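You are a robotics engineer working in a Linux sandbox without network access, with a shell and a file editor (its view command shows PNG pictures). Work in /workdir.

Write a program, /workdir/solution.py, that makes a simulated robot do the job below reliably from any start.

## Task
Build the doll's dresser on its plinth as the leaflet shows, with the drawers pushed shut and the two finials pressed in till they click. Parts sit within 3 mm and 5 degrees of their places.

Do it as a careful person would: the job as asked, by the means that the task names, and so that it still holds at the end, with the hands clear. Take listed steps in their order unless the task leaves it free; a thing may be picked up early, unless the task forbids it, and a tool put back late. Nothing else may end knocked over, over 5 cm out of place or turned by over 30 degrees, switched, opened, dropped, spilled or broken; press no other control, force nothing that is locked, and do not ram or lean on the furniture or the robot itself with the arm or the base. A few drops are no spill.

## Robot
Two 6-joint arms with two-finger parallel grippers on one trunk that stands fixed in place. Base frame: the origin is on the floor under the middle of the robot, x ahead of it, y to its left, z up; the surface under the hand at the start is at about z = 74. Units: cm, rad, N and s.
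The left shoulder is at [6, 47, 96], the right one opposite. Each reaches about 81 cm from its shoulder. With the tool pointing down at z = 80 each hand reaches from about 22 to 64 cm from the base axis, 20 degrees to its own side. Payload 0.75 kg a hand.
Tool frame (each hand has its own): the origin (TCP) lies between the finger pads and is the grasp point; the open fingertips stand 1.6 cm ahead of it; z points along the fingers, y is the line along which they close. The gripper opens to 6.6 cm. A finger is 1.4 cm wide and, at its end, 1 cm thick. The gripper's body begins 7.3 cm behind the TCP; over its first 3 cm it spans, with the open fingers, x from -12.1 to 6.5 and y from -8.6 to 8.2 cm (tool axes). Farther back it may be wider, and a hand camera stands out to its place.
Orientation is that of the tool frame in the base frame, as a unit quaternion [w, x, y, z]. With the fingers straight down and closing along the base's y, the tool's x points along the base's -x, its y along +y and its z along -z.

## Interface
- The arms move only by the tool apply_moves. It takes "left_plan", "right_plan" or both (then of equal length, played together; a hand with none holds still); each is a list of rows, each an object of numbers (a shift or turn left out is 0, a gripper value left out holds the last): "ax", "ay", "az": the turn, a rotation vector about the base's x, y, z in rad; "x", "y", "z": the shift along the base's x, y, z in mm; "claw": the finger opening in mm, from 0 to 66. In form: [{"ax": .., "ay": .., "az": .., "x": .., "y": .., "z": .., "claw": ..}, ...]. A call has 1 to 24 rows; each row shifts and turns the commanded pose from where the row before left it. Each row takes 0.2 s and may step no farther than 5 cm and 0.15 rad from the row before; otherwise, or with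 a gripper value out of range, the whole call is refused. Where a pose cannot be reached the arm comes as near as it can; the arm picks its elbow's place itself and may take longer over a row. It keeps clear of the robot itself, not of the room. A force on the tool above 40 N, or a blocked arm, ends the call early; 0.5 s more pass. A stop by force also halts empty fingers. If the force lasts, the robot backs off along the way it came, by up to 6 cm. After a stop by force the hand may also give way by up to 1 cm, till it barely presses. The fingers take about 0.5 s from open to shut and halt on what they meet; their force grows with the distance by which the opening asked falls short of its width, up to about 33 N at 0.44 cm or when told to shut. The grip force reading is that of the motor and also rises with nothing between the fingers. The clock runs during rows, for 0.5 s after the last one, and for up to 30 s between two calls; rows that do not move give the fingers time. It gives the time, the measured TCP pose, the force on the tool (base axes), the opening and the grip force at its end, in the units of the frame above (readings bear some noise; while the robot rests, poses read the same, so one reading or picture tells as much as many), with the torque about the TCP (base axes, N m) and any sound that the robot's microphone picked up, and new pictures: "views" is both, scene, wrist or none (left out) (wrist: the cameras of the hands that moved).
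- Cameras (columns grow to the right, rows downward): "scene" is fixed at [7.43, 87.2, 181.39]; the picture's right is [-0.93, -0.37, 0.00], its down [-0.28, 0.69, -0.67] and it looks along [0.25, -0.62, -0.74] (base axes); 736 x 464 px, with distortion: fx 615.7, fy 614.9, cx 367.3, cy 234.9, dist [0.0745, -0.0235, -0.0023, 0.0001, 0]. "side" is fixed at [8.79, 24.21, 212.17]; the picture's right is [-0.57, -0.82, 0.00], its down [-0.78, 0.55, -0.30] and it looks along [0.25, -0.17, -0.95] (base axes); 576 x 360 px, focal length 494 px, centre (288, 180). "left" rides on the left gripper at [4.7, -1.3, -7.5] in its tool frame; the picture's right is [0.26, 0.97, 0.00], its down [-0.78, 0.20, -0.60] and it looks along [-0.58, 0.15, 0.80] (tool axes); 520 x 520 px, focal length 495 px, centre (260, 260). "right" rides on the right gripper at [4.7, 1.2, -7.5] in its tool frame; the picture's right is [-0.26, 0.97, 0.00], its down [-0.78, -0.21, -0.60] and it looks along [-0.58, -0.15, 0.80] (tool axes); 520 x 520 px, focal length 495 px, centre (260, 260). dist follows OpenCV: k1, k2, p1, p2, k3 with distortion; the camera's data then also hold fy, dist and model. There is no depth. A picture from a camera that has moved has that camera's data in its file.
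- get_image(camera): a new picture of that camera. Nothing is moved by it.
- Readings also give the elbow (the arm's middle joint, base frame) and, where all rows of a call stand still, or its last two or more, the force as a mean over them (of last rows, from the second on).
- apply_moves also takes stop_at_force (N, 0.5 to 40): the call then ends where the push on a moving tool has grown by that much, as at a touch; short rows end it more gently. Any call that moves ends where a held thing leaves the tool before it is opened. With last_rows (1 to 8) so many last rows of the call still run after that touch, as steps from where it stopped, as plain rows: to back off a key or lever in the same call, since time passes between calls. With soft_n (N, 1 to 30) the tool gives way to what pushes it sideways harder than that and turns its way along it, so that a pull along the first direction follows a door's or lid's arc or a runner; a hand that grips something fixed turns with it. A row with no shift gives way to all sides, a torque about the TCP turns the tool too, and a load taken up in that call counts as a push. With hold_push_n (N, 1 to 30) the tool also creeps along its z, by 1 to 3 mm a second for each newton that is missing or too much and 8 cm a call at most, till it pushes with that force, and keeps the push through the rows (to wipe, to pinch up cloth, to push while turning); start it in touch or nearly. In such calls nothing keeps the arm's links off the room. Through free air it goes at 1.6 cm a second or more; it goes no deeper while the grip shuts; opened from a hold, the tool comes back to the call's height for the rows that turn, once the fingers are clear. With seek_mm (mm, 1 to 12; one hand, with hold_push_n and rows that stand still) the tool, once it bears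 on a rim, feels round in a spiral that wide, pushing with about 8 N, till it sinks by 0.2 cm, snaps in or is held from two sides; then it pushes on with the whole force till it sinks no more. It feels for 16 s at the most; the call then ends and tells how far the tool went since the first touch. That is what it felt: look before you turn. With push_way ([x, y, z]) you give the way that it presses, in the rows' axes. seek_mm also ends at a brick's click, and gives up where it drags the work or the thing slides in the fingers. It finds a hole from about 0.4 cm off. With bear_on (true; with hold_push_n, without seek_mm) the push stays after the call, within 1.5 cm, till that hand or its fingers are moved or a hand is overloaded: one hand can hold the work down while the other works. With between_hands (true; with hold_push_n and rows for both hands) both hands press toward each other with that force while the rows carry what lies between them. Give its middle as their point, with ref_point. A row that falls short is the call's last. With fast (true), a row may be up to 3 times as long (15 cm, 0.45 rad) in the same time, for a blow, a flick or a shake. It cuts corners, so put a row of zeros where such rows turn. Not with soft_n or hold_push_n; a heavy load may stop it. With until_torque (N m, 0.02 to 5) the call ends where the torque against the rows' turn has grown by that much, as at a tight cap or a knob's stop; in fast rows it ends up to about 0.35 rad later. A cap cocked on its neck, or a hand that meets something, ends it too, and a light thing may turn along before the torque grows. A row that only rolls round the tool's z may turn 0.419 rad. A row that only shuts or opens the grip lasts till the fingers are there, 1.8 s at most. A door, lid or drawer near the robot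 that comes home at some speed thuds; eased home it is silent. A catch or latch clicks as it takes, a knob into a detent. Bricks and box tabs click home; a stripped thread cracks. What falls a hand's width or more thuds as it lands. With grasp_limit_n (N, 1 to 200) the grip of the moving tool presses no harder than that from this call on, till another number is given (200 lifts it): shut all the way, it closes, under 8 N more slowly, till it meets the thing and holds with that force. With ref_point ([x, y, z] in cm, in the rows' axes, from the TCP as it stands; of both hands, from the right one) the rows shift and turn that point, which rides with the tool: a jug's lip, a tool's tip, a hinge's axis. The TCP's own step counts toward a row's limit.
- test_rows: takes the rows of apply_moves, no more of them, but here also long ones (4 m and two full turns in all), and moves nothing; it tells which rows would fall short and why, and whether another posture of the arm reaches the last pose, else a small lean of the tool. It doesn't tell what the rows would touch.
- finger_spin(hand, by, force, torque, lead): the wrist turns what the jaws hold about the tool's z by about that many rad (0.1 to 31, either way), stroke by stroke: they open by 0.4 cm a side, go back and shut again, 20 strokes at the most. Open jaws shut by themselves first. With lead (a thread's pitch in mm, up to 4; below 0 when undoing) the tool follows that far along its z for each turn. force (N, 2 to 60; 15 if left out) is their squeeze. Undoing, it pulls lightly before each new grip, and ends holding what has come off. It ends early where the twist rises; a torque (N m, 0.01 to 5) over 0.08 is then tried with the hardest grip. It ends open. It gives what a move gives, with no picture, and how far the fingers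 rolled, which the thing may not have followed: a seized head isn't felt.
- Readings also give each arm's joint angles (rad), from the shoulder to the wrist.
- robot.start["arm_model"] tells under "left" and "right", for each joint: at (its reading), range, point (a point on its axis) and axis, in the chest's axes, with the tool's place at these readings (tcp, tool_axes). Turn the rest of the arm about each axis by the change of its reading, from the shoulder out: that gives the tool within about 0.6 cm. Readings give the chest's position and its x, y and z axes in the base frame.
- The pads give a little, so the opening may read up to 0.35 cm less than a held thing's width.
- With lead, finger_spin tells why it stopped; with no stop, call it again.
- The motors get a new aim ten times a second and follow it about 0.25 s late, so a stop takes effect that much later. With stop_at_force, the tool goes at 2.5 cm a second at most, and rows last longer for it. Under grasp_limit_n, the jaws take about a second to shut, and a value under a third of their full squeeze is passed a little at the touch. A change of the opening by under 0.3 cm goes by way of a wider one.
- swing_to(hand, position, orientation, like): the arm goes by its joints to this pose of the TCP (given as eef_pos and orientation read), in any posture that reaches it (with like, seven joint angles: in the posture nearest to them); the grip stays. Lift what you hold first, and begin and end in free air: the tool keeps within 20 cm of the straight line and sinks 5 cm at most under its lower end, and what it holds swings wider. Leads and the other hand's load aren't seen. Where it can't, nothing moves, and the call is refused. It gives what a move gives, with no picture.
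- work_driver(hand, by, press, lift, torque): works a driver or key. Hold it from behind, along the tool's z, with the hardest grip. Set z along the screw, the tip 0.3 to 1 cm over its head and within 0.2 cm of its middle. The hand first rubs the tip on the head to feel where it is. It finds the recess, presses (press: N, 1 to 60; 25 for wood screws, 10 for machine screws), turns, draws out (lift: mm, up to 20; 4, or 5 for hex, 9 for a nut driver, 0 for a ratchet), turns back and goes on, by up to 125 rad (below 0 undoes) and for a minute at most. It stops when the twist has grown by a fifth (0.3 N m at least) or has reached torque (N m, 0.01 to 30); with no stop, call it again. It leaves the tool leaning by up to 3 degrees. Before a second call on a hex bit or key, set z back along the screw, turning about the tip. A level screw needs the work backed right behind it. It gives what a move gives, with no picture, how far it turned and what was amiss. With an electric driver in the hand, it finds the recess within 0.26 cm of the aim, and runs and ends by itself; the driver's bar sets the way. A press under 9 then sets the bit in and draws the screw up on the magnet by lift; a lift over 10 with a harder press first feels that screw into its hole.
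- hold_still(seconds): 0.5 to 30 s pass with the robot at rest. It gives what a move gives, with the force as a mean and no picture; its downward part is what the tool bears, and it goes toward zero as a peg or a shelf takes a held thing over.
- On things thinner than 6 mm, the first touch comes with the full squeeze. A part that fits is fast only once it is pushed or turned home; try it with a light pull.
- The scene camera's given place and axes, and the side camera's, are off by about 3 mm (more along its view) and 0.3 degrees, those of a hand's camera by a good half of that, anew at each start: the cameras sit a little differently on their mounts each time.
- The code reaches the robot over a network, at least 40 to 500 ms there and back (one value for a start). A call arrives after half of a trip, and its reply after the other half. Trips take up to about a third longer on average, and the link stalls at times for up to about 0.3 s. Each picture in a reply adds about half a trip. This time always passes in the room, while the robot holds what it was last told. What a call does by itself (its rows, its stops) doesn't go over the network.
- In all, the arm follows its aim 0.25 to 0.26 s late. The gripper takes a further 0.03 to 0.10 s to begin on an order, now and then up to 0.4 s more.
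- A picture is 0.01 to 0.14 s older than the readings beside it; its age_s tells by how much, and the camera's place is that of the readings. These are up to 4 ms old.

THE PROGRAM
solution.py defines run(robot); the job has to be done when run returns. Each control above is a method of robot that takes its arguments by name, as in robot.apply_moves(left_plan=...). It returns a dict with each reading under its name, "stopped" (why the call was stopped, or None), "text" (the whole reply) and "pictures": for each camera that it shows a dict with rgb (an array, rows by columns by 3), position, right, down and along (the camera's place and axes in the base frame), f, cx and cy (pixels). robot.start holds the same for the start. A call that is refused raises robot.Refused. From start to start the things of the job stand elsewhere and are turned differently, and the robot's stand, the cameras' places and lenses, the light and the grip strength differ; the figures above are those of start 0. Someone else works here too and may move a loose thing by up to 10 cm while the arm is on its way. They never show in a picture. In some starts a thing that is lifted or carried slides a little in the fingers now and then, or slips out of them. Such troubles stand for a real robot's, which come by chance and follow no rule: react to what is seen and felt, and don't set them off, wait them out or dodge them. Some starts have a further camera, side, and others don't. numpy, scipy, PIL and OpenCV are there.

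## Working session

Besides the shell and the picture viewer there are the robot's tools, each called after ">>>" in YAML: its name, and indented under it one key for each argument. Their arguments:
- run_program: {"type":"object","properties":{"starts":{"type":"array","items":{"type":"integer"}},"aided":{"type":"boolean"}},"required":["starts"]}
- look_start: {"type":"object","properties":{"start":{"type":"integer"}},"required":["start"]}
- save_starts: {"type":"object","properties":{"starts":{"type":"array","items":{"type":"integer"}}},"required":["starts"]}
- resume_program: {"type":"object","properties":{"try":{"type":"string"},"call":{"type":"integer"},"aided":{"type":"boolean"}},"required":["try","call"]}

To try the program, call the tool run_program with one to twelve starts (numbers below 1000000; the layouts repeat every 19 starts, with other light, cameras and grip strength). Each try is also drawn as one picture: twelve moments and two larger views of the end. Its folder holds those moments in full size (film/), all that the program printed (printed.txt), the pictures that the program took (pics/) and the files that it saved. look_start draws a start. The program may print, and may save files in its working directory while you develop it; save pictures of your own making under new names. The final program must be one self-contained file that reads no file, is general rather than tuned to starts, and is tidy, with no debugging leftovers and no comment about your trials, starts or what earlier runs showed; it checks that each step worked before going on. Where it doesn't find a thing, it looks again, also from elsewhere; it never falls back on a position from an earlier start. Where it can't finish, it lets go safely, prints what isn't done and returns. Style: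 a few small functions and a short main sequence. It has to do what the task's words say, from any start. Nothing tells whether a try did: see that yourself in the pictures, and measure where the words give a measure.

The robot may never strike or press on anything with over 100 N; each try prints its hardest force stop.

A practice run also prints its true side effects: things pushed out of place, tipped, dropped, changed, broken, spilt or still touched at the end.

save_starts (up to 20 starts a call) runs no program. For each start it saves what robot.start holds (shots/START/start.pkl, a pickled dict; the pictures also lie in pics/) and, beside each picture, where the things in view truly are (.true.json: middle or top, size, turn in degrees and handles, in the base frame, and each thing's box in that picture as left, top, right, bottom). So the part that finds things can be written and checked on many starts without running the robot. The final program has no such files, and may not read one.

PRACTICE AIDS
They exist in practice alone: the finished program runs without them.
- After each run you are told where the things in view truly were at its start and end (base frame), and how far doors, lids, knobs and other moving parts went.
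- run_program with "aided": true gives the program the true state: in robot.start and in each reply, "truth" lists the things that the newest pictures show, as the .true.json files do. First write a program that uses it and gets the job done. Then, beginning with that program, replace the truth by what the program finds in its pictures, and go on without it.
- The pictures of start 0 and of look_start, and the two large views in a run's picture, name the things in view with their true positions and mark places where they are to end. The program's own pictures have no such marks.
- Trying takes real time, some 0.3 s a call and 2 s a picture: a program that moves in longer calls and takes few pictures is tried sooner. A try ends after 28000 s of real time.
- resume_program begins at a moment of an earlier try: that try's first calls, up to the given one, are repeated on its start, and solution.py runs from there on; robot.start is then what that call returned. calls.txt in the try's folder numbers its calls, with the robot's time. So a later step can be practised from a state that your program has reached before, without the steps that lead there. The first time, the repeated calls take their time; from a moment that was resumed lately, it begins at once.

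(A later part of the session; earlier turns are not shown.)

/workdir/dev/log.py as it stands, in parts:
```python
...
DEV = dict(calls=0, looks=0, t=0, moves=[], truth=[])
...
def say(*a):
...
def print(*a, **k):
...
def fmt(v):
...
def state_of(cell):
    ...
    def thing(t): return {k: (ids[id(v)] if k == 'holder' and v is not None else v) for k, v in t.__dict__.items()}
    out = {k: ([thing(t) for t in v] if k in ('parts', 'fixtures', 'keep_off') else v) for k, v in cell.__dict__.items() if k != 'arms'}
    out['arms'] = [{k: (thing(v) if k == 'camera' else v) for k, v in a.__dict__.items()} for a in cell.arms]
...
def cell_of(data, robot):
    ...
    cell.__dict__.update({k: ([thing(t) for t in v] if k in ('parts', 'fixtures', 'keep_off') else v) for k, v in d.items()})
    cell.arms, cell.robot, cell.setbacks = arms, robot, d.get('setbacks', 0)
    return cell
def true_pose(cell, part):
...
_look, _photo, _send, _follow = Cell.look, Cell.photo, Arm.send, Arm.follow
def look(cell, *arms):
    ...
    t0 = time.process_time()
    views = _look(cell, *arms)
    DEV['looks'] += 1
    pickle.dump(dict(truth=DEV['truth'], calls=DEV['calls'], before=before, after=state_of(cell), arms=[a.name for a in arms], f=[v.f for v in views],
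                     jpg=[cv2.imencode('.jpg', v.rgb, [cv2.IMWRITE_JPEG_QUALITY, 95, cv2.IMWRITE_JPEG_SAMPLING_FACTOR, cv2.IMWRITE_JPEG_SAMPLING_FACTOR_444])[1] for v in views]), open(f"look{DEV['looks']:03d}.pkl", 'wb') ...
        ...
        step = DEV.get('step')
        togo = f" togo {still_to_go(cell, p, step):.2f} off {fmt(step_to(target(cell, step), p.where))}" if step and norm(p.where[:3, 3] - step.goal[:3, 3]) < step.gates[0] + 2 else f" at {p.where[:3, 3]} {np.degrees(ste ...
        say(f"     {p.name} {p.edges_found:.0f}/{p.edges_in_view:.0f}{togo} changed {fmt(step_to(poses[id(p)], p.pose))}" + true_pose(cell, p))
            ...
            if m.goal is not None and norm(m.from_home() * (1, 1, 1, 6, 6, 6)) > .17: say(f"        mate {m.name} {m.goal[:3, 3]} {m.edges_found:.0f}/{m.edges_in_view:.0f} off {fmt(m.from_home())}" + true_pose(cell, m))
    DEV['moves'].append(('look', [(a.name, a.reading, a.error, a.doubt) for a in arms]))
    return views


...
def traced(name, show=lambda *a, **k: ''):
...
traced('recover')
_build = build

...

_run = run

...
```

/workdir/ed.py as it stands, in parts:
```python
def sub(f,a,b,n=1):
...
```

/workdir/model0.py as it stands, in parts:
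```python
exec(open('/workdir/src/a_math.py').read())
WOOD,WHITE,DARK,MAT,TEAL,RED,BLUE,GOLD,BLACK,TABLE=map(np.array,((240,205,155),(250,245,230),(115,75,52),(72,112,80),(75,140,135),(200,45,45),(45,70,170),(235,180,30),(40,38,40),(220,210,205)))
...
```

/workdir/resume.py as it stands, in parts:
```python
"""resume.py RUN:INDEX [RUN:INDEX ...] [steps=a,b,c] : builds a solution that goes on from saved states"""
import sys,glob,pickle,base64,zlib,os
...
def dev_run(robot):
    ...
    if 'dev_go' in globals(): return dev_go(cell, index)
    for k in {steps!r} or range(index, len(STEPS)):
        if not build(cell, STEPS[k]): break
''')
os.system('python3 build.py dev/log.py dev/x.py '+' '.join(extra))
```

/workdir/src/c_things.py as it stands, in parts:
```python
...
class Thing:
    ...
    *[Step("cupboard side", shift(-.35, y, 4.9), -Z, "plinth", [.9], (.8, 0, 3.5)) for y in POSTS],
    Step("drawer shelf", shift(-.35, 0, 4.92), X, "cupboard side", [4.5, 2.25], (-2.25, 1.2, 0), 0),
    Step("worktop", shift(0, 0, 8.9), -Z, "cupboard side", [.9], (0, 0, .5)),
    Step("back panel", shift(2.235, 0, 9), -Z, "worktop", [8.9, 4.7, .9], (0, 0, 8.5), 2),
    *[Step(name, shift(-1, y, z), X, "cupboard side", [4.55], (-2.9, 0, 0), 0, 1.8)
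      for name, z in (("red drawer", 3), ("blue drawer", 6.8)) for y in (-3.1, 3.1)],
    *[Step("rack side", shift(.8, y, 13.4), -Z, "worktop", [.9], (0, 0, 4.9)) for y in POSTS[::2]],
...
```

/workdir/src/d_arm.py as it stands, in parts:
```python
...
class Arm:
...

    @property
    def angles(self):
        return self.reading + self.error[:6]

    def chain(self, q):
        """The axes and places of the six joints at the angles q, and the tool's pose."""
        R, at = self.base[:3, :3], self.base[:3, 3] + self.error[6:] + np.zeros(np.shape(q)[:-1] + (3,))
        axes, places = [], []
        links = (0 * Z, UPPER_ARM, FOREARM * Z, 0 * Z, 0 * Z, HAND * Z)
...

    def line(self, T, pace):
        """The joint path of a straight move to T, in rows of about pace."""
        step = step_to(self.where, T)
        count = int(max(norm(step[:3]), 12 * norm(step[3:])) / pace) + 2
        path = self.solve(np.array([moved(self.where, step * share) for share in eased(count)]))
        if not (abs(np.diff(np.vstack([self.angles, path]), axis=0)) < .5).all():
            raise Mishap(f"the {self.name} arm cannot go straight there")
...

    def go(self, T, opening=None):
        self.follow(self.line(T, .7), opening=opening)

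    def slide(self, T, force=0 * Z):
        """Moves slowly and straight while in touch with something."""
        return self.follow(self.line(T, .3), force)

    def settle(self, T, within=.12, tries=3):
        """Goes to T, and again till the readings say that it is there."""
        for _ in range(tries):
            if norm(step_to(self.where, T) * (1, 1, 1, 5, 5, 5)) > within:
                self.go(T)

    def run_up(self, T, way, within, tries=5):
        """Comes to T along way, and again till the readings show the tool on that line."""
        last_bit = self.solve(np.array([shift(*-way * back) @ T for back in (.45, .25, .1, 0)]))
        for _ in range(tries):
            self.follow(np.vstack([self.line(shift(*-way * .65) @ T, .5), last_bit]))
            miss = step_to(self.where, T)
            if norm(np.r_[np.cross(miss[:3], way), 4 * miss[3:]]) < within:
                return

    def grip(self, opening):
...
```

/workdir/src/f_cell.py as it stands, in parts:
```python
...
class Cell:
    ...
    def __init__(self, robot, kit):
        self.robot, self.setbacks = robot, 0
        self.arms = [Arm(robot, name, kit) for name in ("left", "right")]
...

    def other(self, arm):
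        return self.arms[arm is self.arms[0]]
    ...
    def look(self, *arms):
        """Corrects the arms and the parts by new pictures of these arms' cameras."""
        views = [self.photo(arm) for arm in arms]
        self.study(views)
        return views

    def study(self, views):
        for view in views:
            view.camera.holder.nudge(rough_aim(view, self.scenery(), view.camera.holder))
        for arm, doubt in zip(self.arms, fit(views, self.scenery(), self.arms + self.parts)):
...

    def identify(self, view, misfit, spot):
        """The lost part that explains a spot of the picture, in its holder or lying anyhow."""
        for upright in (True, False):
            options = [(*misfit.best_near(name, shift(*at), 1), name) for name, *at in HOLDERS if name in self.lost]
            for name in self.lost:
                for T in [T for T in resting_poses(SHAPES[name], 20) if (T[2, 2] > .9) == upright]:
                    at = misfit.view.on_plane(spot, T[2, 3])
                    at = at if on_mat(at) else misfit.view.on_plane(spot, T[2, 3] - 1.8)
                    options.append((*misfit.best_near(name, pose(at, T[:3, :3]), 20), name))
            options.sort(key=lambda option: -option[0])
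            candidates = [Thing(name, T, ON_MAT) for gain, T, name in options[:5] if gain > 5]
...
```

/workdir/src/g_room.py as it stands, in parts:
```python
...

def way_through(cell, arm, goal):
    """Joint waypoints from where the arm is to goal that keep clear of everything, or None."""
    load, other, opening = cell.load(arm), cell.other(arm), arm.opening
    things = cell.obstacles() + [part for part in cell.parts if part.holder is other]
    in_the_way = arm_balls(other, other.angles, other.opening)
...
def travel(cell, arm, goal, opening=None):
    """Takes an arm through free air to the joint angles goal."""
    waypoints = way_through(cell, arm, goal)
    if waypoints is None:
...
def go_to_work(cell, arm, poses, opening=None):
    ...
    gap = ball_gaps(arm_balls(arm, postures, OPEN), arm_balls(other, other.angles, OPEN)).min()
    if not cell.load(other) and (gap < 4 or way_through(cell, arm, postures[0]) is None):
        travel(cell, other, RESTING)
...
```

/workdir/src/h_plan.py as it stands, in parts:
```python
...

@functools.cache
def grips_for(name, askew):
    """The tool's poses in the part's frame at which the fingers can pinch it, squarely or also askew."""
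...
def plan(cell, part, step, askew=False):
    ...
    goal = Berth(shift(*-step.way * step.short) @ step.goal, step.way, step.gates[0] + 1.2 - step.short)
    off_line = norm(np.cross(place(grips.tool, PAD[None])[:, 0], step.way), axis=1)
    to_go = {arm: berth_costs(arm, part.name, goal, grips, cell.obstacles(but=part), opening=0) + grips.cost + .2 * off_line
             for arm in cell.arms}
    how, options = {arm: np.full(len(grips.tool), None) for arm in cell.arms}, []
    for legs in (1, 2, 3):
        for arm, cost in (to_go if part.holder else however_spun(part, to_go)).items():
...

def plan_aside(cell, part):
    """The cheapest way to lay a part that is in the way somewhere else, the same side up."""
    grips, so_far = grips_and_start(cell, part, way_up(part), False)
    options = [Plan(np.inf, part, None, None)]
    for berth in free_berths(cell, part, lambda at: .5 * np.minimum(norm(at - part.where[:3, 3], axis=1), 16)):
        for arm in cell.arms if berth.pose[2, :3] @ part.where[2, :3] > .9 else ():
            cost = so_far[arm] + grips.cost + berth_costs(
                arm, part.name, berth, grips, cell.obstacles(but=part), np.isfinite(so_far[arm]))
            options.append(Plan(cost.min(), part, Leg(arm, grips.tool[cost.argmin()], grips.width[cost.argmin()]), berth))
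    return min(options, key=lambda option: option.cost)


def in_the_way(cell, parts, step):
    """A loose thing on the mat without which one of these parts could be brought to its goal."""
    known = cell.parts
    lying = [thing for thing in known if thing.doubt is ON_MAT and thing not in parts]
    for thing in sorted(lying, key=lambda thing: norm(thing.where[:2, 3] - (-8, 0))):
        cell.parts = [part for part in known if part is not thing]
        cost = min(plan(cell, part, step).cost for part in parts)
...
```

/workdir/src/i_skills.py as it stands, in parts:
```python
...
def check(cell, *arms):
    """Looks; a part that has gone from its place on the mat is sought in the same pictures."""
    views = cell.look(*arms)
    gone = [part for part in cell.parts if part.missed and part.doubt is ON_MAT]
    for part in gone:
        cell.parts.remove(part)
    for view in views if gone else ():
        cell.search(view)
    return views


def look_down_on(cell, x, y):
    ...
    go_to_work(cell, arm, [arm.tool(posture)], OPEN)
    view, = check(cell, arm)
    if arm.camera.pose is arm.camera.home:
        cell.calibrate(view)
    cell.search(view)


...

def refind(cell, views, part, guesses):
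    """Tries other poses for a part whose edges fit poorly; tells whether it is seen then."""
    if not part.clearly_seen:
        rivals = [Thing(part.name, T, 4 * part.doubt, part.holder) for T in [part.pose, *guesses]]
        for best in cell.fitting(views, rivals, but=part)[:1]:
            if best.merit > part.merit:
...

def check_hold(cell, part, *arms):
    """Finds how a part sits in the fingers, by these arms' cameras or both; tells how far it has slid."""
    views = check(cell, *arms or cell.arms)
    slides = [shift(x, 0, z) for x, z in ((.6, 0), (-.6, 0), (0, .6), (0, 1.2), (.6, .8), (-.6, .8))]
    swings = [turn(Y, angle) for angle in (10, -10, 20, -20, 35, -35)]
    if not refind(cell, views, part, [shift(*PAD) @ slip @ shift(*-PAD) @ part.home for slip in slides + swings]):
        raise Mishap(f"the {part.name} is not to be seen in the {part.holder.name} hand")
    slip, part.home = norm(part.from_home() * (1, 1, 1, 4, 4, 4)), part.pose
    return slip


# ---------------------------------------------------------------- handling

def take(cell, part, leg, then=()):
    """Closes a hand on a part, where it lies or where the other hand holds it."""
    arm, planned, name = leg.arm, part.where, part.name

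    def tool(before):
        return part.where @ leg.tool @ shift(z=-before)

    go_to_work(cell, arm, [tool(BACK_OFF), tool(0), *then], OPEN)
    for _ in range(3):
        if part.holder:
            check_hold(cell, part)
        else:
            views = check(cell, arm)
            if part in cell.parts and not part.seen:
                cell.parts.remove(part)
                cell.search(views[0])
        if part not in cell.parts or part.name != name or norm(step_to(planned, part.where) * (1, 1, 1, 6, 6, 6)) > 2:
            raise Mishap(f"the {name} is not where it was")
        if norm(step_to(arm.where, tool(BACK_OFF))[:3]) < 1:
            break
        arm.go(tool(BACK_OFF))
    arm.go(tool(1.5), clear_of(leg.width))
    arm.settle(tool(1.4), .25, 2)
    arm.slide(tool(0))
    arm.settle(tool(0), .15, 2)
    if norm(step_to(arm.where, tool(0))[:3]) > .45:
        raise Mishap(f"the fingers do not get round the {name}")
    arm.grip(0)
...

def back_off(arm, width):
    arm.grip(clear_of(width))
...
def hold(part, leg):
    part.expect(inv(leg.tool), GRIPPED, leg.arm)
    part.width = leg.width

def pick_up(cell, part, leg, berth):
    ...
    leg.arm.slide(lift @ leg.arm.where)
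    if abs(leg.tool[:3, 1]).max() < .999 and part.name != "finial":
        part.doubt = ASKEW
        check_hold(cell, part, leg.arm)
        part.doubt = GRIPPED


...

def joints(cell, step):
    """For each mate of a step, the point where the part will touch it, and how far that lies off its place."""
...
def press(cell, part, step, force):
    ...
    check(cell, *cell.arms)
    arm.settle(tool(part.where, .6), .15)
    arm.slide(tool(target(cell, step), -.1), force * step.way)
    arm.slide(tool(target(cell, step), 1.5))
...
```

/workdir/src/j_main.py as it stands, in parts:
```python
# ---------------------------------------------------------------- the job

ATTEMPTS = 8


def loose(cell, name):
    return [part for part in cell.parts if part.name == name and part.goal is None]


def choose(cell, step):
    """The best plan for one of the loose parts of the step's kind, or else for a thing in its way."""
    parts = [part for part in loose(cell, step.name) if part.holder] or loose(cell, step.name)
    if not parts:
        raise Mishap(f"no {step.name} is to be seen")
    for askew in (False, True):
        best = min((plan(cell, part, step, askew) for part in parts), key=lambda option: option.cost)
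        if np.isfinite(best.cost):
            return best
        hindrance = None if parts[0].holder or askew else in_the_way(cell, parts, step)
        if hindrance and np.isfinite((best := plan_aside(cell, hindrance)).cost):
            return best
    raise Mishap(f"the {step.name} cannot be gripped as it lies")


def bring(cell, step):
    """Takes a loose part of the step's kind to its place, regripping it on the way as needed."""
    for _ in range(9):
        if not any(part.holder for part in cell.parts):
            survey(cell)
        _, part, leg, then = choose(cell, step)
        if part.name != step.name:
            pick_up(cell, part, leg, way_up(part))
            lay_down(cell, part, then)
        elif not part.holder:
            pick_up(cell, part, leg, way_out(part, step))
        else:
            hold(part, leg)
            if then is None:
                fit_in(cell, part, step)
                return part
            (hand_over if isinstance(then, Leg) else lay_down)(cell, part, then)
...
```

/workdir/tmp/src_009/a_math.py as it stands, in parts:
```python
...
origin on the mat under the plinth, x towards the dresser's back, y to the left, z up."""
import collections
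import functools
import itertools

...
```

```bash
cd /workdir && cp -r src tmp/src_before_012 && python3 - <<'E'
from ed import sub
# steps
sub('src/c_things.py','''[4.5, 2.25], (-2.25, 1.2, 0), 0),''','''[4.5, 2.25], (-2.25, 1.2, 0), 0, 1.3),''')
sub('src/c_things.py','''shift(2.235, 0, 9), -Z, "worktop", [8.9, 4.7, .9], (0, 0, 8.5), 2),''','''shift(2.235, 0, 8.9), -Z, "worktop", [9, 4.8, 1], (0, 0, 8.5), 2),''')
sub('src/c_things.py','''shift(-1, y, z), X, "cupboard side", [4.55], (-2.9, 0, 0), 0, 1.8)''','''shift(-.95, y, z), X, "cupboard side", [4.55], (-2.85, 0, 0), 0, 1.8)''')
sub('src/c_things.py','''(("red drawer", 3), ("blue drawer", 6.8))''','''(("red drawer", 2.93), ("blue drawer", 6.75))''')
# arm
sub('src/d_arm.py','''    def settle(self, T, within=.12, tries=3):
        """Goes to T, and again till the readings say that it is there."""
        for _ in range(tries):
            if norm(step_to(self.where, T) * (1, 1, 1, 5, 5, 5)) > within:
                self.go(T)

    def run_up(self, T, way, within, tries=5):
        """Comes to T along way, and again till the readings show the tool on that line."""
        last_bit = self.solve(np.array([shift(*-way * back) @ T for back in (.45, .25, .1, 0)]))
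        for _ in range(tries):
            self.follow(np.vstack([self.line(shift(*-way * .65) @ T, .5), last_bit]))
            miss = step_to(self.where, T)
            if norm(np.r_[np.cross(miss[:3], way), 4 * miss[3:]]) < within:
                return
''','''    def run_up(self, T, way, within, opening=None):
        """Comes to T along way, and again till the readings show the tool on that line."""
        for attempt in range(5):
            self.follow(self.line(.5, *[shift(*-way * back) @ T for back in (.65, .45, .25, .1, 0)]), opening=opening)
            miss, opening = step_to(self.where, T), None
            if norm(np.r_[np.cross(miss[:3], way), 4 * miss[3:]]) < within * (1 + attempt / 5):
                return
''')
sub('src/d_arm.py','''    def line(self, T, pace):
        """The joint path of a straight move to T, in rows of about pace."""
''','''    def line(self, pace, T, *onward):
        """The joint path of a straight move to T, in rows of about pace, and of a row to each onward pose."""
''')
sub('src/d_arm.py','''for share in eased(count)]))
        if not''','''for share in eased(count)] + [*onward]))
        if not''')
sub('src/d_arm.py','self.line(T, .7), opening=opening)','self.line(.7, T))')
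sub('src/d_arm.py','def go(self, T, opening=None):','def go(self, T):')
sub('src/d_arm.py','self.line(T, .3), force)','self.line(.3, T), force)')
# room
sub('src/g_room.py','''def way_through(cell, arm, goal):
    """Joint waypoints from where the arm is to goal that keep clear of everything, or None."""
    load, other, opening = cell.load(arm), cell.other(arm), arm.opening
''','''def way_through(cell, arm, goal, opening):
    """Joint waypoints from where the arm is to goal that keep clear of everything, or None."""
    load, other, opening = cell.load(arm), cell.other(arm), 0 if opening == 0 else arm.opening
''')
sub('src/g_room.py','waypoints = way_through(cell, arm, goal)','waypoints = way_through(cell, arm, goal, opening)')
sub('src/g_room.py','way_through(cell, arm, postures[0]) is None','way_through(cell, arm, postures[0], opening) is None')
# plan
sub('src/h_plan.py','''@functools.cache
def grips_for(''','''def skew(name, tool):
    """The turn that would lay the fingers flat on a part, for poses of the tool in the part's frame."""
    return np.cross(tool[..., :3, 1], np.round(tool[..., :3, 1])) * (name != "finial")


@functools.cache
def grips_for(''')
sub('src/h_plan.py','''    off_line = norm(np.cross(place(grips.tool, PAD[None])[:, 0], step.way), axis=1)
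    to_go = {arm: berth_costs(arm, part.name, goal, grips, cell.obstacles(but=part), opening=0) + grips.cost + .2 * off_line
             for arm in cell.arms}
''','''    off_line = norm(np.cross(place(grips.tool, PAD[None])[:, 0], step.way), axis=1)
    unsteady = grips.cost + .2 * off_line + 80 * np.maximum(norm(skew(part.name, grips.tool), axis=1) - .04, 0)
    to_go = {arm: unsteady + berth_costs(arm, part.name, goal, grips, cell.obstacles(but=part), opening=0)
             for arm in cell.arms}
''')
sub('src/h_plan.py','''    """The cheapest way to lay a part that is in the way somewhere else, the same side up."""
    grips, so_far = grips_and_start(cell, part, way_up(part), False)
    options = [Plan(np.inf, part, None, None)]
    for berth in free_berths(cell, part, lambda at: .5 * np.minimum(norm(at - part.where[:3, 3], axis=1), 16)):
        for arm in cell.arms if berth.pose[2, :3] @ part.where[2, :3] > .9 else ():
''','''    """The cheapest way to lay a part that is held or in the way aside, well away from the dresser's front."""
    grips, so_far = grips_and_start(cell, part, way_up(part), False)
    options = [Plan(np.inf, part, None, None)]
    for berth in free_berths(cell, part, lambda at: .5 * np.minimum(abs(at[:, 1]), 16)):
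        for arm in cell.arms if part.holder or berth.pose[2, :3] @ part.where[2, :3] > .9 else ():
''')
# cell: parts may also lie on the dresser or sit in it
sub('src/f_cell.py','''    def identify(self, view, misfit, spot):
        """The lost part that explains a spot of the picture, in its holder or lying anyhow."""
        for upright in (True, False):
            options = [(*misfit.best_near(name, shift(*at), 1), name) for name, *at in HOLDERS if name in self.lost]
            for name in self.lost:
                for T in [T for T in resting_poses(SHAPES[name], 20) if (T[2, 2] > .9) == upright]:
                    at = misfit.view.on_plane(spot, T[2, 3])
                    at = at if on_mat(at) else misfit.view.on_plane(spot, T[2, 3] - 1.8)
                    options.append((*misfit.best_near(name, pose(at, T[:3, :3]), 20), name))
''','''    def resting_at(self, view, spot, height):
        """Where a point lies that is seen at a spot and is so high above the dresser, the mat or the table."""
        for part in sorted([part for part in self.parts if part.goal is not None], key=lambda part: -part.goal[2, 3]):
            at = view.on_plane(spot, part.goal[2, 3] + part.shape.high[2] + height)
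            if part.shape.high[2] < 1 and (abs(at - part.goal[:3, 3]) < part.shape.high)[:2].all():
                return at
        at = view.on_plane(spot, height)
        return at if on_mat(at) else view.on_plane(spot, height - 1.8)

    def identify(self, view, misfit, spot):
        """The lost part that explains a spot of the picture, in its holder, in the dresser or lying anyhow."""
        berths = [(name, shift(*at)) for name, *at in HOLDERS] + [(step.name, step.goal) for step in STEPS]
        for upright in (True, False):
            options = [(*misfit.best_near(name, T, 1), name) for name, T in berths if name in self.lost]
            for name in self.lost:
                for T in [T for T in resting_poses(SHAPES[name], 20) if (T[2, 2] > .9) == upright]:
                    T = pose(self.resting_at(misfit.view, spot, T[2, 3]), T[:3, :3])
                    options.append((*misfit.best_near(name, T, 20), name))
''')
sub('src/f_cell.py','''    def other(self, arm):''','''    @property
    def open_steps(self):
        return [step for step in STEPS if not self.built(step)]

    def built(self, step):
        return next((part for part in self.parts if np.array_equal(part.goal, step.goal)), None)

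    def other(self, arm):''')
E
python3 - <<'E'
s=open('/workdir/src/i_skills.py').read()
a=s.index('def check_hold('); b=s.index('def back_off(')
s=s[:a]+'''def check_hold(cell, part, *arms):
    """Finds how a part sits in the fingers, by these arms' cameras or both; tells how far it has slid."""
    views = check(cell, *arms or cell.arms)
    slides = [shift(x, 0, z) for x, z in ((.6, 0), (-.6, 0), (0, .6), (0, 1.2), (.6, .8), (-.6, .8))]
    swings = [turn(Y, side * angle) for angle in (10, 20, 35, 50, 70, 90) for side in (1, -1)]
    askew = part.home[:3, :3] @ skew(part.name, inv(part.home))
    squarings = [moved(np.eye(4), np.r_[0, 0, 0, -share * askew]) for share in (.5, 1) if part.doubt is ASKEW]
    guesses = [shift(*PAD) @ slip @ shift(*-PAD) @ part.home for slip in squarings + slides + swings]
    if not refind(cell, views, part, guesses):
        raise Mishap(f"the {part.name} is not to be seen in the {part.holder.name} hand")
    slip, part.home = norm(part.from_home() * (1, 1, 1, 4, 4, 4)), part.pose
    return slip


def view_dresser(cell):
    """Looks at the dresser from its front with each free hand."""
    free = [arm for arm in cell.arms if not cell.load(arm)]
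    middle = Z * max(part.goal[2, 3] for part in cell.parts if part.goal is not None) / 2
    for arm in free:
        other, side = cell.other(arm), FROM_ASIDE * (1, 1.5 * arm.sign, 1)
        beside = arm_balls(other, other.angles, OPEN)
        travel(cell, arm, viewpoint(cell, arm, middle, side, (27, 31, 35), beside), OPEN)
    return check(cell, *free)


# ---------------------------------------------------------------- handling

def take(cell, part, leg, then=()):
    """Closes a hand on a part, where it lies or where the other hand holds it."""
    arm, planned, name = leg.arm, part.where, part.name

    def tool(before):
        return part.where @ leg.tool @ shift(z=-before)

    go_to_work(cell, arm, [tool(BACK_OFF), tool(0), *then], OPEN)
    for _ in range(3):
        if part.holder:
            check_hold(cell, part)
        else:
            views = check(cell, arm)
            if part in cell.parts and not part.seen:
                cell.parts.remove(part)
                cell.search(views[0])
        if part not in cell.parts or part.name != name or norm(step_to(planned, part.where) * (1, 1, 1, 6, 6, 6)) > 2:
            raise Mishap(f"the {name} is not where it was")
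        if norm(step_to(arm.where, tool(BACK_OFF))[:3]) < 1:
            break
        arm.go(tool(BACK_OFF))
    arm.run_up(tool(1.5), tool(0)[:3, 2], .17 - .3 * norm(skew(name, leg.tool)), clear_of(leg.width))
    arm.slide(tool(0))
    if norm(step_to(arm.where, tool(0))[:3]) > .45:
        raise Mishap(f"the fingers do not get round the {name}")
    arm.grip(0)
    if not leg.width - .4 < arm.opening < leg.width + .7:
        raise Mishap(f"the fingers closed to {arm.opening} cm on the {name}")


'''+s[b:]
s=s.replace('''    part.expect(inv(leg.tool), GRIPPED, leg.arm)
''','''    part.expect(inv(leg.tool), ASKEW if norm(skew(part.name, leg.tool)) > .06 else GRIPPED, leg.arm)
''')
s=s.replace('''    if abs(leg.tool[:3, 1]).max() < .999 and part.name != "finial":
        part.doubt = ASKEW
        check_hold(cell, part, leg.arm)
        part.doubt = GRIPPED
''','''    if part.doubt is ASKEW:
        check_hold(cell, part, leg.arm)
''')
a=s.index('def joints('); 
s=s[:a]+'''HIGH = .09  # A part that is slid in is aimed so much too high, since one that bears down on its mates tips them.


def mates(cell, step):
    return [part for part in cell.parts if part.name == step.mates and part.goal is not None]


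def joints(cell, step):
    """For each mate of a step, the point where the part will touch it, and how far that lies off its place."""
    for mate in mates(cell, step):
        point = np.clip(place(inv(mate.goal), step.goal[:3, 3]), mate.shape.low, mate.shape.high)
        yield place(mate.goal, point), place(mate.pose, point) - place(mate.goal, point)


def target(cell, step):
    """The step's goal, shifted as the parts are that it meets."""
    return shift(*np.mean([off for _, off in joints(cell, step)], 0)) @ step.goal


def still_to_go(cell, part, step):
    """How far the part is from home along its way, at the joint where it is farthest."""
    return max((point + off - place(part.where @ inv(step.goal), point)) @ step.way for point, off in joints(cell, step))


def in_line(cell, part, step):
    """Whether a part lies in its joints, be it not yet home."""
    step_left = step_to(part.where, target(cell, step))
    askew = norm(np.cross(part.where[:3, 2], Z)) if part.name == "finial" else norm(step_left[3:])
    return (norm(np.cross(step_left[:3], step.way)) < .3 and askew < .09
            and -.3 < still_to_go(cell, part, step) < step.gates[-1] - .2)


def watch_joint(cell, part, step):
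    """Looks at a held part and at its mates, which one that is slid in may have tipped back."""
    for mate in mates(cell, step):
        mate.pose = mate.home
    if check_hold(cell, part) > .7:
        raise Mishap(f"the {part.name} has shifted in the fingers")
    for mate in mates(cell, step) if step.way[0] else ():
        heel = mate.goal @ shift(mate.shape.high[0], 0, mate.shape.low[2] + .9)
        refind(cell, mate, [heel @ turn(Y, angle) @ inv(heel) @ mate.goal for angle in (3, 6, 10, 15)])
    if any(mate.missed for mate in mates(cell, step)):
        raise Mishap(f"a {step.mates} is not in its place")
    return still_to_go(cell, part, step)


def fit_in(cell, part, step):
    """Leads a held part through its gates, while the other hand's camera watches too."""
    arm, aside = part.holder, 0 * Z

    def tool(before):
        return shift(*HIGH * step.way[0] * Z + aside - step.way * before) @ target(cell, step) @ inv(part.pose)

    poses = [tool(step.short), tool(step.short) @ shift(z=-BACK_OFF), tool(step.gates[0] + 1.2)]
    mouth = step.goal[:3, 3] + step.way * ((part.shape.starts @ step.way).max() - step.gates[0])
    watch_from_aside(cell, arm, mouth, poses)
    travel(cell, arm, arm.solve(poses[-1]))
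    left = watch_joint(cell, part, step)
    for gate in step.gates:
        for attempt in itertools.count():
            if left < gate - .25:
                break
            if attempt:
                arm.slide(shift(*-step.way * (gate + .6 - step_to(part.where, step.goal)[:3] @ step.way)) @ arm.where)
                aside = np.cross(dice.normal(0, .025 * min(attempt, 3), 3), step.way)
                watch_joint(cell, part, step)
            if attempt == 7:
                raise Mishap(f"the {part.name} does not go in")
            arm.run_up(tool(gate + .35), step.way, .07)
            arm.slide(tool(gate - .45), min(step.force, 1.5) * step.way)
            left = watch_joint(cell, part, step)
    arm.slide(tool(step.short), step.force * step.way)
    if watch_joint(cell, part, step) > step.short + .7:
        raise Mishap(f"the {part.name} sticks")
    let_go(part)


'''+s[s.index('@functools.cache\ndef pokes'):]
s=s.replace('''    arm.settle(tool(part.where, .6), .15)
''','''    arm.run_up(tool(part.where, .5), step.way, .12)
''')
# the last pictures stay with the cell
s=s.replace('''def refind(cell, views, part, guesses):
    """Tries other poses for a part whose edges fit poorly; tells whether it is seen then."""''','''def refind(cell, part, guesses):
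    """Tries other poses for a part whose edges fit the last pictures poorly; tells whether it is seen then."""''')
s=s.replace('cell.fitting(views, rivals, but=part)','cell.fitting(cell.views, rivals, but=part)')
s=s.replace('''    views = check(cell, *arms or cell.arms)
''','''    check(cell, *arms or cell.arms)
''').replace('refind(cell, views, part, guesses)','refind(cell, part, guesses)')
s=s.replace('''    views = cell.look(*arms)
    gone = [part for part in cell.parts if part.missed and part.doubt is ON_MAT]
    for part in gone:
        cell.parts.remove(part)
    for view in views if gone else ():
        cell.search(view)
    return views
''','''    cell.look(*arms)
    cell.seek([part for part in cell.parts if part.missed and part.doubt is ON_MAT])
''')
s=s.replace('''    view, = check(cell, arm)
    if arm.camera.pose is arm.camera.home:
        cell.calibrate(view)
    cell.search(view)
''','''    check(cell, arm)
    if arm.camera.pose is arm.camera.home:
        cell.calibrate(*cell.views)
    cell.search(*cell.views)
''')
s=s.replace('''            views = check(cell, arm)
            if part in cell.parts and not part.seen:
                cell.parts.remove(part)
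                cell.search(views[0])
''','''            check(cell, arm)
            cell.seek([part] if part in cell.parts and not part.seen else [])
''')
s=s.replace('    return check(cell, *free)','    check(cell, *free)')
open('/workdir/src/i_skills.py','w').write(s)
from ed import sub
sub('src/f_cell.py','''        views = [self.photo(arm) for arm in arms]
        self.study(views)
        return views

    def study(self, views):
        for view in views:
''','''        self.study([self.photo(arm) for arm in arms])

    def study(self, views):
        self.views = views
        for view in views:
''')
sub('src/f_cell.py','self.robot, self.setbacks = robot, 0','self.robot, self.setbacks, self.views = robot, 0, []')
open('/workdir/src/f_cell.py','a').write('''

    def seek(self, parts):
        """Takes parts for lost, and looks for them in the last pictures."""
        self.parts = [part for part in self.parts if part not in parts]
        for view in self.views if parts else ():
            self.search(view)
''')
E
tail -22 src/f_cell.py; cat bench.py show.py
```

```text
    def search(self, view):
        """Looks in one picture for the lost parts."""
        tried = []
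        while self.lost and len(tried) < 6:
            misfit = Misfit(view, self.scenery())
            spots = [spot for spot in misfit.spots() if all(norm(spot - old) > 12 for old in tried)]
            if not spots:
                return
            tried.append(spots[0])
            part = self.identify(view, misfit, spots[0])
            if part:
                part.home = part.pose
                self.parts.append(part)
                self.tell_colours(view)


    def seek(self, parts):
        """Takes parts for lost, and looks for them in the last pictures."""
        self.parts = [part for part in self.parts if part not in parts]
        for view in self.views if parts else ():
            self.search(view)
"""bench.py RUNGLOB [part] : replays looks, errors of the working parts against truth"""
import os; os.environ['OMP_NUM_THREADS']='1'; os.environ['OPENBLAS_NUM_THREADS']='1'
from show import *
cv2.setNumThreads(1)
NAMES={'worktop': 'dresser worktop', 'red drawer': 'red doll drawer', 'blue drawer': 'blue doll drawer'}
def one(f):
    run=f.split('/')[-2]; n=int(f[-7:-4]); d=pickle.load(open(f,'rb'))
    c,views=getlook(run,n,'before'); o=origin(int(run.split('start')[1].split('_')[0])); t0=time.time()
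    c.study(views); out=[]
    for p in c.parts:
        ts=[t for t in d['truth'] if t['name']==NAMES.get(p.name,p.name)]
        if not ts or p.edges_in_view<20: continue
        t=min(ts,key=lambda t:norm(np.array(t['centre'])-o-p.where[:3,3])); e=p.where[:3,3]-(np.array(t['centre'])-o)
        if norm(e)>1.5: continue
        kind='held' if p.holder else 'letgo' if np.array_equal(p.doubt,LET_GO) else 'placed' if p.goal is not None else 'mat' if p.doubt is ON_MAT else 'holder'
        if kind in('placed','letgo') and p.name=='cupboard side' and abs(t['centre'][2]-81.4)<.01: e[2]=p.where[2,3]-4.9
        out.append((run,n,p.name,kind,e,p.edges_found,p.edges_in_view,p.seen,p.missed))
    return out,time.time()-t0
if __name__=='__main__':
    fs=sorted(f for g in sys.argv[1].split(',') for f in glob.glob(f'/workdir/runs/{g}*/look*.pkl'))
    if len(sys.argv)>2: fs=fs[::int(sys.argv[2])]
    with multiprocessing.Pool(2) as P: res=P.map(one,fs)
    R=[r for o,_ in res for r in o]; print(len(fs),'looks',np.mean([t for _,t in res]).round(2),'s each')
    for key in sorted({(r[3],r[2]) for r in R}):
        rs=[r for r in R if (r[3],r[2])==key]; E=np.array([r[4] for r in rs])*10; q=np.array([r[5]/r[6] for r in rs])
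        print(f'{key[0]:7s}{key[1]:14s}{len(rs):4d} mean',E.mean(0),'sd',E.std(0),'max',abs(E).max(0),'ratio',np.percentile(q,[0,10,50]),'missed',sum(r[8] for r in rs))
    for r in R:
        if r[3] in('held','letgo','mat') and (norm(r[4])>.17 or r[5]<.5*r[6]): print(r[:4],(r[4]*10).round(1),f'{r[5]:.0f}/{r[6]:.0f}')
"""show.py RUN n1 n2 ... : overlays of looks (after fit); -b before; -r raw"""
from lib import *
import glob
exec(open('/workdir/dev/log.py').read().split('_look, _photo')[0])
print=_print
def rundir(r): return sorted(glob.glob(f'/workdir/runs/{r}*'))[0]
def getlook(run,n,key='after'):
    d=pickle.load(open(f'{rundir(run)}/look{n:03d}.pkl','rb')); c=cell_of(d[key],None)
    arms=[a for name in d['arms'] for a in c.arms if a.name==name]
    views=[View(dict(rgb=cv2.imdecode(j,1),f=f,cx=260,cy=260),a.camera) for j,f,a in zip(d['jpg'],d['f'],arms)]
    return c,views
def getstate(run,i): return cell_of(pickle.load(open(f'{rundir(run)}/state{i:02d}.pkl','rb'))['state'],None)
if __name__=='__main__':
    a=sys.argv[2:]; ns=[int(x) for x in a if x[0]!='-']; ims=[];lab=[]; k=2 if '-2' in a else 1
    for n in ns:
        c,views=getlook(sys.argv[1],n,'before' if '-b' in a else 'after')
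        for v in views:
            ims.append(np.rot90(up(v.rgb,k),2) if '-r' in a else overlay(v,c.scenery(),k)); lab.append(f'{n}{v.camera.holder.name[0]}')
    sheet('a',ims,min(len(ims),3 if k==1 else 2),lab)
```

```bash
cd /workdir && python3 - <<'E'
from ed import sub
sub('src/f_cell.py','''self.tell_colours(view)


    def seek''','''self.tell_colours(view)

    def seek''')
sub('src/f_cell.py','''    @property
    def open_steps(self):''','''    @property
    def held(self):
        return [part for part in self.parts if part.holder]

    @property
    def open_steps(self):''')
s=open('src/h_plan.py').read()
a=s.index('def plan_aside('); b=s.index('def in_the_way(')
s=s[:a]+'''def plan_aside(cell, part):
    """The cheapest way to be rid of a part: laid down, upright if it can be, away from here and from the
    dresser's front, or else let go as it hangs from the fingers, just over the mat."""
    grips, so_far = grips_and_start(cell, part, way_up(part), False)
    berths = free_berths(cell, part, lambda at: np.minimum(abs(at[:, 1]), norm(at - part.where[:3, 3], axis=1)).clip(0, 16) / 2)
    choices = [(4 * (berth.pose[2, 2] < .9), berth) for berth in berths]
    for berth in berths[::3] if part.holder else ():
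        axes = (turn(Z, dice.uniform(0, 360)) @ turn(Y, 180) @ part.pose)[:3, :3]
        choices.append((20, berth._replace(pose=pose((*berth.pose[:2, 3], .6 - (part.shape.starts @ axes[2]).min()), axes))))
    options = [Plan(np.inf, part, None, None)]
    for (more, berth), arm in itertools.product(choices, cell.arms):
        cost = more + so_far[arm] + grips.cost + berth_costs(
            arm, part.name, berth, grips, cell.obstacles(but=part), np.isfinite(so_far[arm]))
        options.append(Plan(cost.min(), part, Leg(arm, grips.tool[cost.argmin()], grips.width[cost.argmin()]), berth))
    return min(options, key=lambda option: option.cost)


'''+s[b:]
open('src/h_plan.py','w').write(s)
sub('src/a_math.py','import collections\n','import collections\nimport contextlib\n')
open('src/j_main.py','w').write('''# ---------------------------------------------------------------- the job

ATTEMPTS, ROUNDS = 8, 60


def loose(cell, name):
    return [part for part in cell.parts if part.name == name and part.goal is None]


def choose(cell, step):
    """The best plan for one of the loose parts of the step's kind, or else for a thing in its way."""
    parts = cell.held or loose(cell, step.name)
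    if not parts:
        raise Mishap(f"no {step.name} is to be seen")
    for askew in (False, True):
        options = [plan(cell, part, step, askew) if part.name == step.name else plan_aside(cell, part) for part in parts]
        best = min(options, key=lambda option: option.cost)
        if not np.isfinite(best.cost) and not askew and (hindrance := in_the_way(cell, parts, step)):
            best = plan_aside(cell, parts[0] if cell.held else hindrance)
        if np.isfinite(best.cost):
            return best
    raise Mishap(f"the {step.name} cannot be brought to its place as it lies")


def bring(cell, step):
    """Takes a loose part of the step's kind to its place, regripping it on the way as needed."""
    for _ in range(12):
        if not cell.held:
            survey(cell)
        _, part, leg, then = choose(cell, step)
        if not part.holder:
            pick_up(cell, part, leg, way_out(part, step))
            continue
        hold(part, leg)
        if then is None:
            fit_in(cell, part, step)
            return part
        (hand_over if isinstance(then, Leg) else lay_down)(cell, part, then)
    raise Mishap(f"the {step.name} gets no nearer")


def drawn_back(part, step):
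    return [shift(*-step.way * back) @ part.home for back in (.4, .8, 1.3, 1.8)]


def seat(cell, part, step):
    """Looks whether a part that was let go is home, and pushes it there if it isn't."""
    for attempt in range(5):
        check(cell, *cell.arms)
        if not refind(cell, part, drawn_back(part, step)):
            view_dresser(cell)
            if not refind(cell, part, drawn_back(part, step)):
                cell.seek([part])
        if part not in cell.parts or not in_line(cell, part, step):
            raise Mishap(f"the {part.name} is not in its joints")
        if still_to_go(cell, part, step) < .15:
            part.expect(part.pose if part.name == "finial" else step.goal, IN_PLACE)
            part.goal = step.goal
            return
        part.home = part.pose
        press(cell, part, step, step.force + attempt * max(step.force / 2, .4))
    raise Mishap(f"the {part.name} does not go home")


def inspect(cell):
    """Looks the dresser over; a part that has come out of its place counts as loose again."""
    view_dresser(cell)
    built = [(step, cell.built(step)) for step in STEPS if cell.built(step)]
    for step, part in built:
        if refind(cell, part, drawn_back(part, step)) and step_to(part.where, step.goal)[:3] @ step.way > .25:
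            part.expect(part.pose, LET_GO)
            part.goal = None
    cell.seek([part for _, part in built if part.missed])


def recover(cell, step):
    """Gets the hands clear of what they touch after a mishap, and makes sure of what they hold and have built."""
    doubtful = any(part.missed and part.goal is not None for part in cell.parts)
    for arm in cell.arms:
        if not cell.load(arm) and room_for_arm(arm, arm.angles[None], arm.opening, cell.obstacles() + cell.held) < .8:
            back_off(arm, arm.opening)
    for part in cell.held:
        if norm(part.where[:3, 3] - step.goal[:3, 3]) < step.gates[0] + 1:
            berth = way_out(part, step)
            part.holder.slide(shift(*-berth.way * berth.length) @ part.holder.where)
        try:
            check_hold(cell, part)
        except Mishap:
            cell.seek([part])
    for arm in cell.arms if cell.setbacks > 1 else ():
        if not cell.load(arm):
            travel(cell, arm, RESTING)
    if doubtful:
        inspect(cell)


def advance(cell):
    """Does the first step of the leaflet that is still open."""
    if cell.setbacks:
        recover(cell, cell.open_steps[0])
    step = cell.open_steps[0]
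    started = [part for part in loose(cell, step.name) if not part.holder and in_line(cell, part, step)]
    seat(cell, started[0] if started else bring(cell, step), step)


def set_up(robot):
    """Finds the kit by the first camera that shows it, or gives None."""
    cameras = [name for name in ("scene", "side", "left", "right") if name in robot.start["pictures"]]
    for name in 2 * cameras:
        kit = find_kit(robot.get_image(camera=name)["pictures"][name])
        if kit is not None:
            return Cell(robot, kit)


def stand_clear(cell):
    """Lays down what is still held, and takes both hands away."""
    for _ in range(3):
        with contextlib.suppress(Mishap, cell.robot.Refused):
            if cell.open_steps:
                recover(cell, cell.open_steps[0])
            for aside in [plan_aside(cell, part) for part in cell.held]:
                if aside.then:
                    lay_down(cell, aside.part, aside.then)
            for arm in cell.arms:
                travel(cell, arm, RESTING)
            return


def build(cell):
    for _ in range(ROUNDS):
        try:
            if cell.open_steps:
                advance(cell)
            if not cell.open_steps:
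                inspect(cell)
            cell.setbacks = 0
        except (Mishap, cell.robot.Refused) as trouble:
            print(f"Trying again: {trouble}.")
            cell.setbacks += 1
        if cell.setbacks == ATTEMPTS or not (cell.setbacks or cell.open_steps):
            return


def run(robot):
    cell = set_up(robot)
    if cell is None:
        print("Nothing is done: the kit is not to be seen.")
        return
    build(cell)
    stand_clear(cell)
    left = ", ".join(step.name for step in cell.open_steps)
    print(f"Not done: {left}." if left else "The dresser is built.")
''')
E
grep -n "LOOKOUTS\|def survey" -A3 src/i_skills.py | head -40
```

```text
4:LOOKOUTS = [(-7, 22), (-7, -24), (-9, 3), (-7, -8), (4, 20), (4, -20), (-18, 26), (-18, -26), (-18, 0), (6, 0),
5-            (-4, 38), (-4, -38)]
6-FROM_ABOVE, FROM_ASIDE = np.array([-.5, -.3, 1]), np.array([-1, -.4, .5])
7-
--
26:def survey(cell):
27-    """Looks over the mat, place by place, till all parts are known."""
28:    for x, y in LOOKOUTS:
29-        if cell.lost:
30-            look_down_on(cell, x, y)
31-
```

```bash
cd /workdir && python3 - <<'E'
from ed import sub
sub('src/i_skills.py','''    """Looks over the mat, place by place, till all parts are known."""
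    for x, y in LOOKOUTS:
        if cell.lost:''','''    """Looks over the mat, place by place, till all parts are known and both cameras are calibrated."""
    for x, y in LOOKOUTS:
        if cell.lost or not all(arm.calibrated for arm in cell.arms):''')
sub('src/i_skills.py','''    if arm.camera.pose is arm.camera.home:
        cell.calibrate(*cell.views)''','''    if not arm.calibrated:
        cell.calibrate(*cell.views)''')
sub('src/d_arm.py','''    @property
    def angles(self):''','''    @property
    def calibrated(self):
        return self.camera.pose is not self.camera.home

    @property
    def angles(self):''')
sub('src/i_skills.py','''    arm.slide(tool(step.short), step.force * step.way)
    if watch_joint''','''    for force in FINIAL_FORCES if part.name == "finial" else [step.force]:
        if "click" in arm.slide(tool(step.short), force * step.way)["text"]:
            break
    if watch_joint''')
sub('src/i_skills.py','''mates tips them.
''','''mates tips them.
FINIAL_FORCES = (3, 6, 9, 13, 18)
''')
sub('dev/log.py','''for k, v in cell.__dict__.items() if k != 'arms'}''','''for k, v in cell.__dict__.items() if k not in ('arms', 'views')}''')
sub('dev/log.py','''cell.arms, cell.robot, cell.setbacks = arms, robot, d.get('setbacks', 0)''','''cell.arms, cell.robot, cell.setbacks, cell.views = arms, robot, d.get('setbacks', 0), []''')
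sub('dev/log.py','''    views = _look(cell, *arms)
''','''    _look(cell, *arms)
    views = cell.views
''')
sub('dev/log.py','''    DEV['moves'].append(('look', [(a.name, a.reading, a.error, a.doubt) for a in arms]))
    return views
''','''    DEV['moves'].append(('look', [(a.name, a.reading, a.error, a.doubt) for a in arms]))
''')
sub('dev/log.py','''if step and norm(p.where''','''if step and mates(cell, step) and norm(p.where''')
s=open('dev/log.py').read()
a=s.index('_build = build'); b=s.index('_run = run')
s=s[:a]+'''traced('inspect')
traced('view_dresser')
traced('stand_clear')
_advance, _refind, _search = advance, refind, Cell.search


def advance(cell):
    step = cell.open_steps[0]
    index = [s is step for s in STEPS].index(True)
    if index != DEV.get('index'):
        pickle.dump(dict(state=state_of(cell), calls=DEV['calls'], index=index), open(f'state{index:02d}.pkl', 'wb'))
        say(f'=== STEP {index} {step.name}')
    DEV['step'], DEV['index'] = step, index
    try:
        return _advance(cell)
    finally:
        pickle.dump(DEV['moves'], open('moves.pkl', 'wb'))


def refind(cell, part, guesses):
    before = part.pose, part.edges_found, part.edges_in_view
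    seen = _refind(cell, part, guesses)
    if part.pose is not before[0]: say(f'     REFOUND {part.name} {before[1]:.0f}/{before[2]:.0f} -> {part.edges_found:.0f}/{part.edges_in_view:.0f} by {fmt(step_to(before[0], part.pose))}' + true_pose(cell, part))
    return seen


def search(cell, view):
    lost, old = cell.lost, list(cell.parts)
    _search(cell, view)
    if lost: say('     search', lost, '->', [f'{p.name} {p.where[:3, 3]} {np.degrees(step_to(np.eye(4), p.where)[3:]).round()}{true_pose(cell, p)}' for p in cell.parts if p not in old])


Cell.search = search
'''+s[b:]
open('dev/log.py','w').write(s)
sub('resume.py','''    for k in {steps!r} or range(index, len(STEPS)):
        if not build(cell, STEPS[k]): break
''','''    if {steps!r}: STEPS[:] = STEPS[:index] + [STEPS[k] for k in {steps!r}]
    build(cell)
    stand_clear(cell)
    print('left', [step.name for step in cell.open_steps])
''')
sub('show.py','''    return c,views
def getstate''','''    c.views=views
    return c,views
def getstate''')
E
echo "ATTEMPTS = 4" > dev/few.py
cat > tmp/t23.py <<'E'
"""tipped-mate test on logged looks"""
import os; os.environ['OMP_NUM_THREADS']='1'; os.environ['OPENBLAS_NUM_THREADS']='1'
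import sys; sys.path.insert(0,'/workdir')
from show import *
import multiprocessing
cv2.setNumThreads(1)
def one(f):
    run=f.split('/')[-2]; n=int(f[-7:-4])
    c,views=getlook(run,n,'before')
    if not c.held: return
    p=c.held[0]
    for step in STEPS:
        if step.name==p.name and norm(np.cross(p.where[:3,3]-step.goal[:3,3],step.way))<1 and norm(p.where[:3,3]-step.goal[:3,3])<step.gates[0]+2:
            c.study(views); out=f'{run} {n} {p.name} '; t0=time.time()
            for mate in mates(c,step):
                a=mate.pose,mate.edges_found,mate.edges_in_view
                if step.way[0]:
                    heel = mate.goal @ shift(mate.shape.high[0], 0, mate.shape.low[2] + .9)
                    refind(c, mate, [heel @ turn(Y, angle) @ inv(heel) @ mate.goal for angle in (3, 6, 10, 15)])
                out+=f' {a[1]:.0f}/{a[2]:.0f}'+(f'->{mate.edges_found:.0f}/{mate.edges_in_view:.0f} {fmt(step_to(mate.goal,mate.pose))}' if mate.pose is not a[0] else '')+(' MISSED' if mate.missed else '')
            if step.way[0] or 'MISSED' in out: return out+f' togo {still_to_go(c,p,step):.2f} ({time.time()-t0:.0f}s)'
            return
fs=sorted(f for g in sys.argv[1].split(',') for f in glob.glob(f'/workdir/runs/{g}*/look*.pkl'))
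with multiprocessing.Pool(2) as P:
    for r in P.imap(one,fs):
        if r: print(r)
E
python3 tmp/t23.py 010 2>&1 | cut -c1-220
```

```text
010_start0 23 drawer shelf  53/61 70/78 3/9 togo 5.65 (1s)
010_start0 24 drawer shelf  52/57 50/72 6/52 MISSED togo 3.95 (1s)
010_start0 25 drawer shelf  40/48 15/76 MISSED 11/119 MISSED togo 2.02 (2s)
010_start0 26 drawer shelf  41/53 96/129 28/163 MISSED togo 0.03 (1s)
010_start2 19 drawer shelf  3/4 33/40 162/189 togo 5.61 (1s)
010_start2 20 drawer shelf  33/59 64/81 128/153 togo 3.94 (1s)
010_start2 21 drawer shelf  70/107 83/100 103/119 togo 1.75 (0s)
010_start2 22 drawer shelf  107/174 158/174 91/114 togo 0.08 (1s)
010_start4 22 drawer shelf  137/169 44/57 11/15 togo 5.67 (1s)
010_start4 23 drawer shelf  139/167 81/90 31/63 togo 4.09 (1s)
010_start4 24 drawer shelf  117/142 95/101 35/105 MISSED togo 1.90 (1s)
010_start4 25 drawer shelf  76/139->117/143 +0.1 -0.1 +0.0|-0.2 +0.3 +0.5 149/172 60/148 togo 0.18 (2s)
010_start4 43 red drawer  17/19 4/6 3/3 togo 5.91 (2s)
010_start4 44 red drawer  14/21 1/1 2/2 togo 4.27 (2s)
010_start4 45 red drawer  13/31->23/28 +0.9 +0.7 +0.5|-0.2 +1.6 -0.1 13/14 2/2 togo 2.00 (3s)
010_start4 50 red drawer  12/12 0/0 0/0 togo 5.99 (2s)
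010_start4 51 red drawer  11/12 5/5 0/0 togo 4.28 (2s)
010_start4 52 red drawer  10/13 0/0 0/0 togo 1.97 (2s)
010_start4 59 blue drawer  17/22 1/5 9/10 togo 5.85 (3s)
010_start4 60 blue drawer  6/9 0/3 1/2 togo 4.17 (3s)
010_start4 61 blue drawer  20/34 12/14 0/0 togo 1.98 (3s)
010_start4 68 blue drawer  9/14->25/30 +0.4 +0.1 -1.3|+0.8 -0.2 +0.2 8/8 5/5 togo 5.91 (3s)
010_start4 69 blue drawer  8/9 10/11 3/3 togo 4.28 (3s)
010_start4 70 blue drawer  11/17 18/19 7/11 togo 2.08 (3s)
010_start4 87 plate shelf  66/75 31/50 togo 3.67 (1s)
010_start4 88 plate shelf  57/66 31/48 togo 2.07 (0s)
010_start4 89 plate shelf  17/59->60/65 +6.0 +2.0 +1.8|-2.3 +8.7 +0.4 10/44 MISSED togo 1.22 (2s)
010_start4 90 plate shelf  5/57 MISSED 7/57 MISSED togo 0.18 (2s)
010_start7 30 drawer shelf  122/135 119/141 3/8 togo 5.58 (1s)
010_start7 31 drawer shelf  108/123 62/107 20/69 MISSED togo 4.05 (2s)
010_start7 32 drawer shelf  95/106 86/102 35/89 togo 1.78 (1s)
010_start7 33 drawer shelf  93/109 75/104 54/116 togo 0.02 (1s)
```

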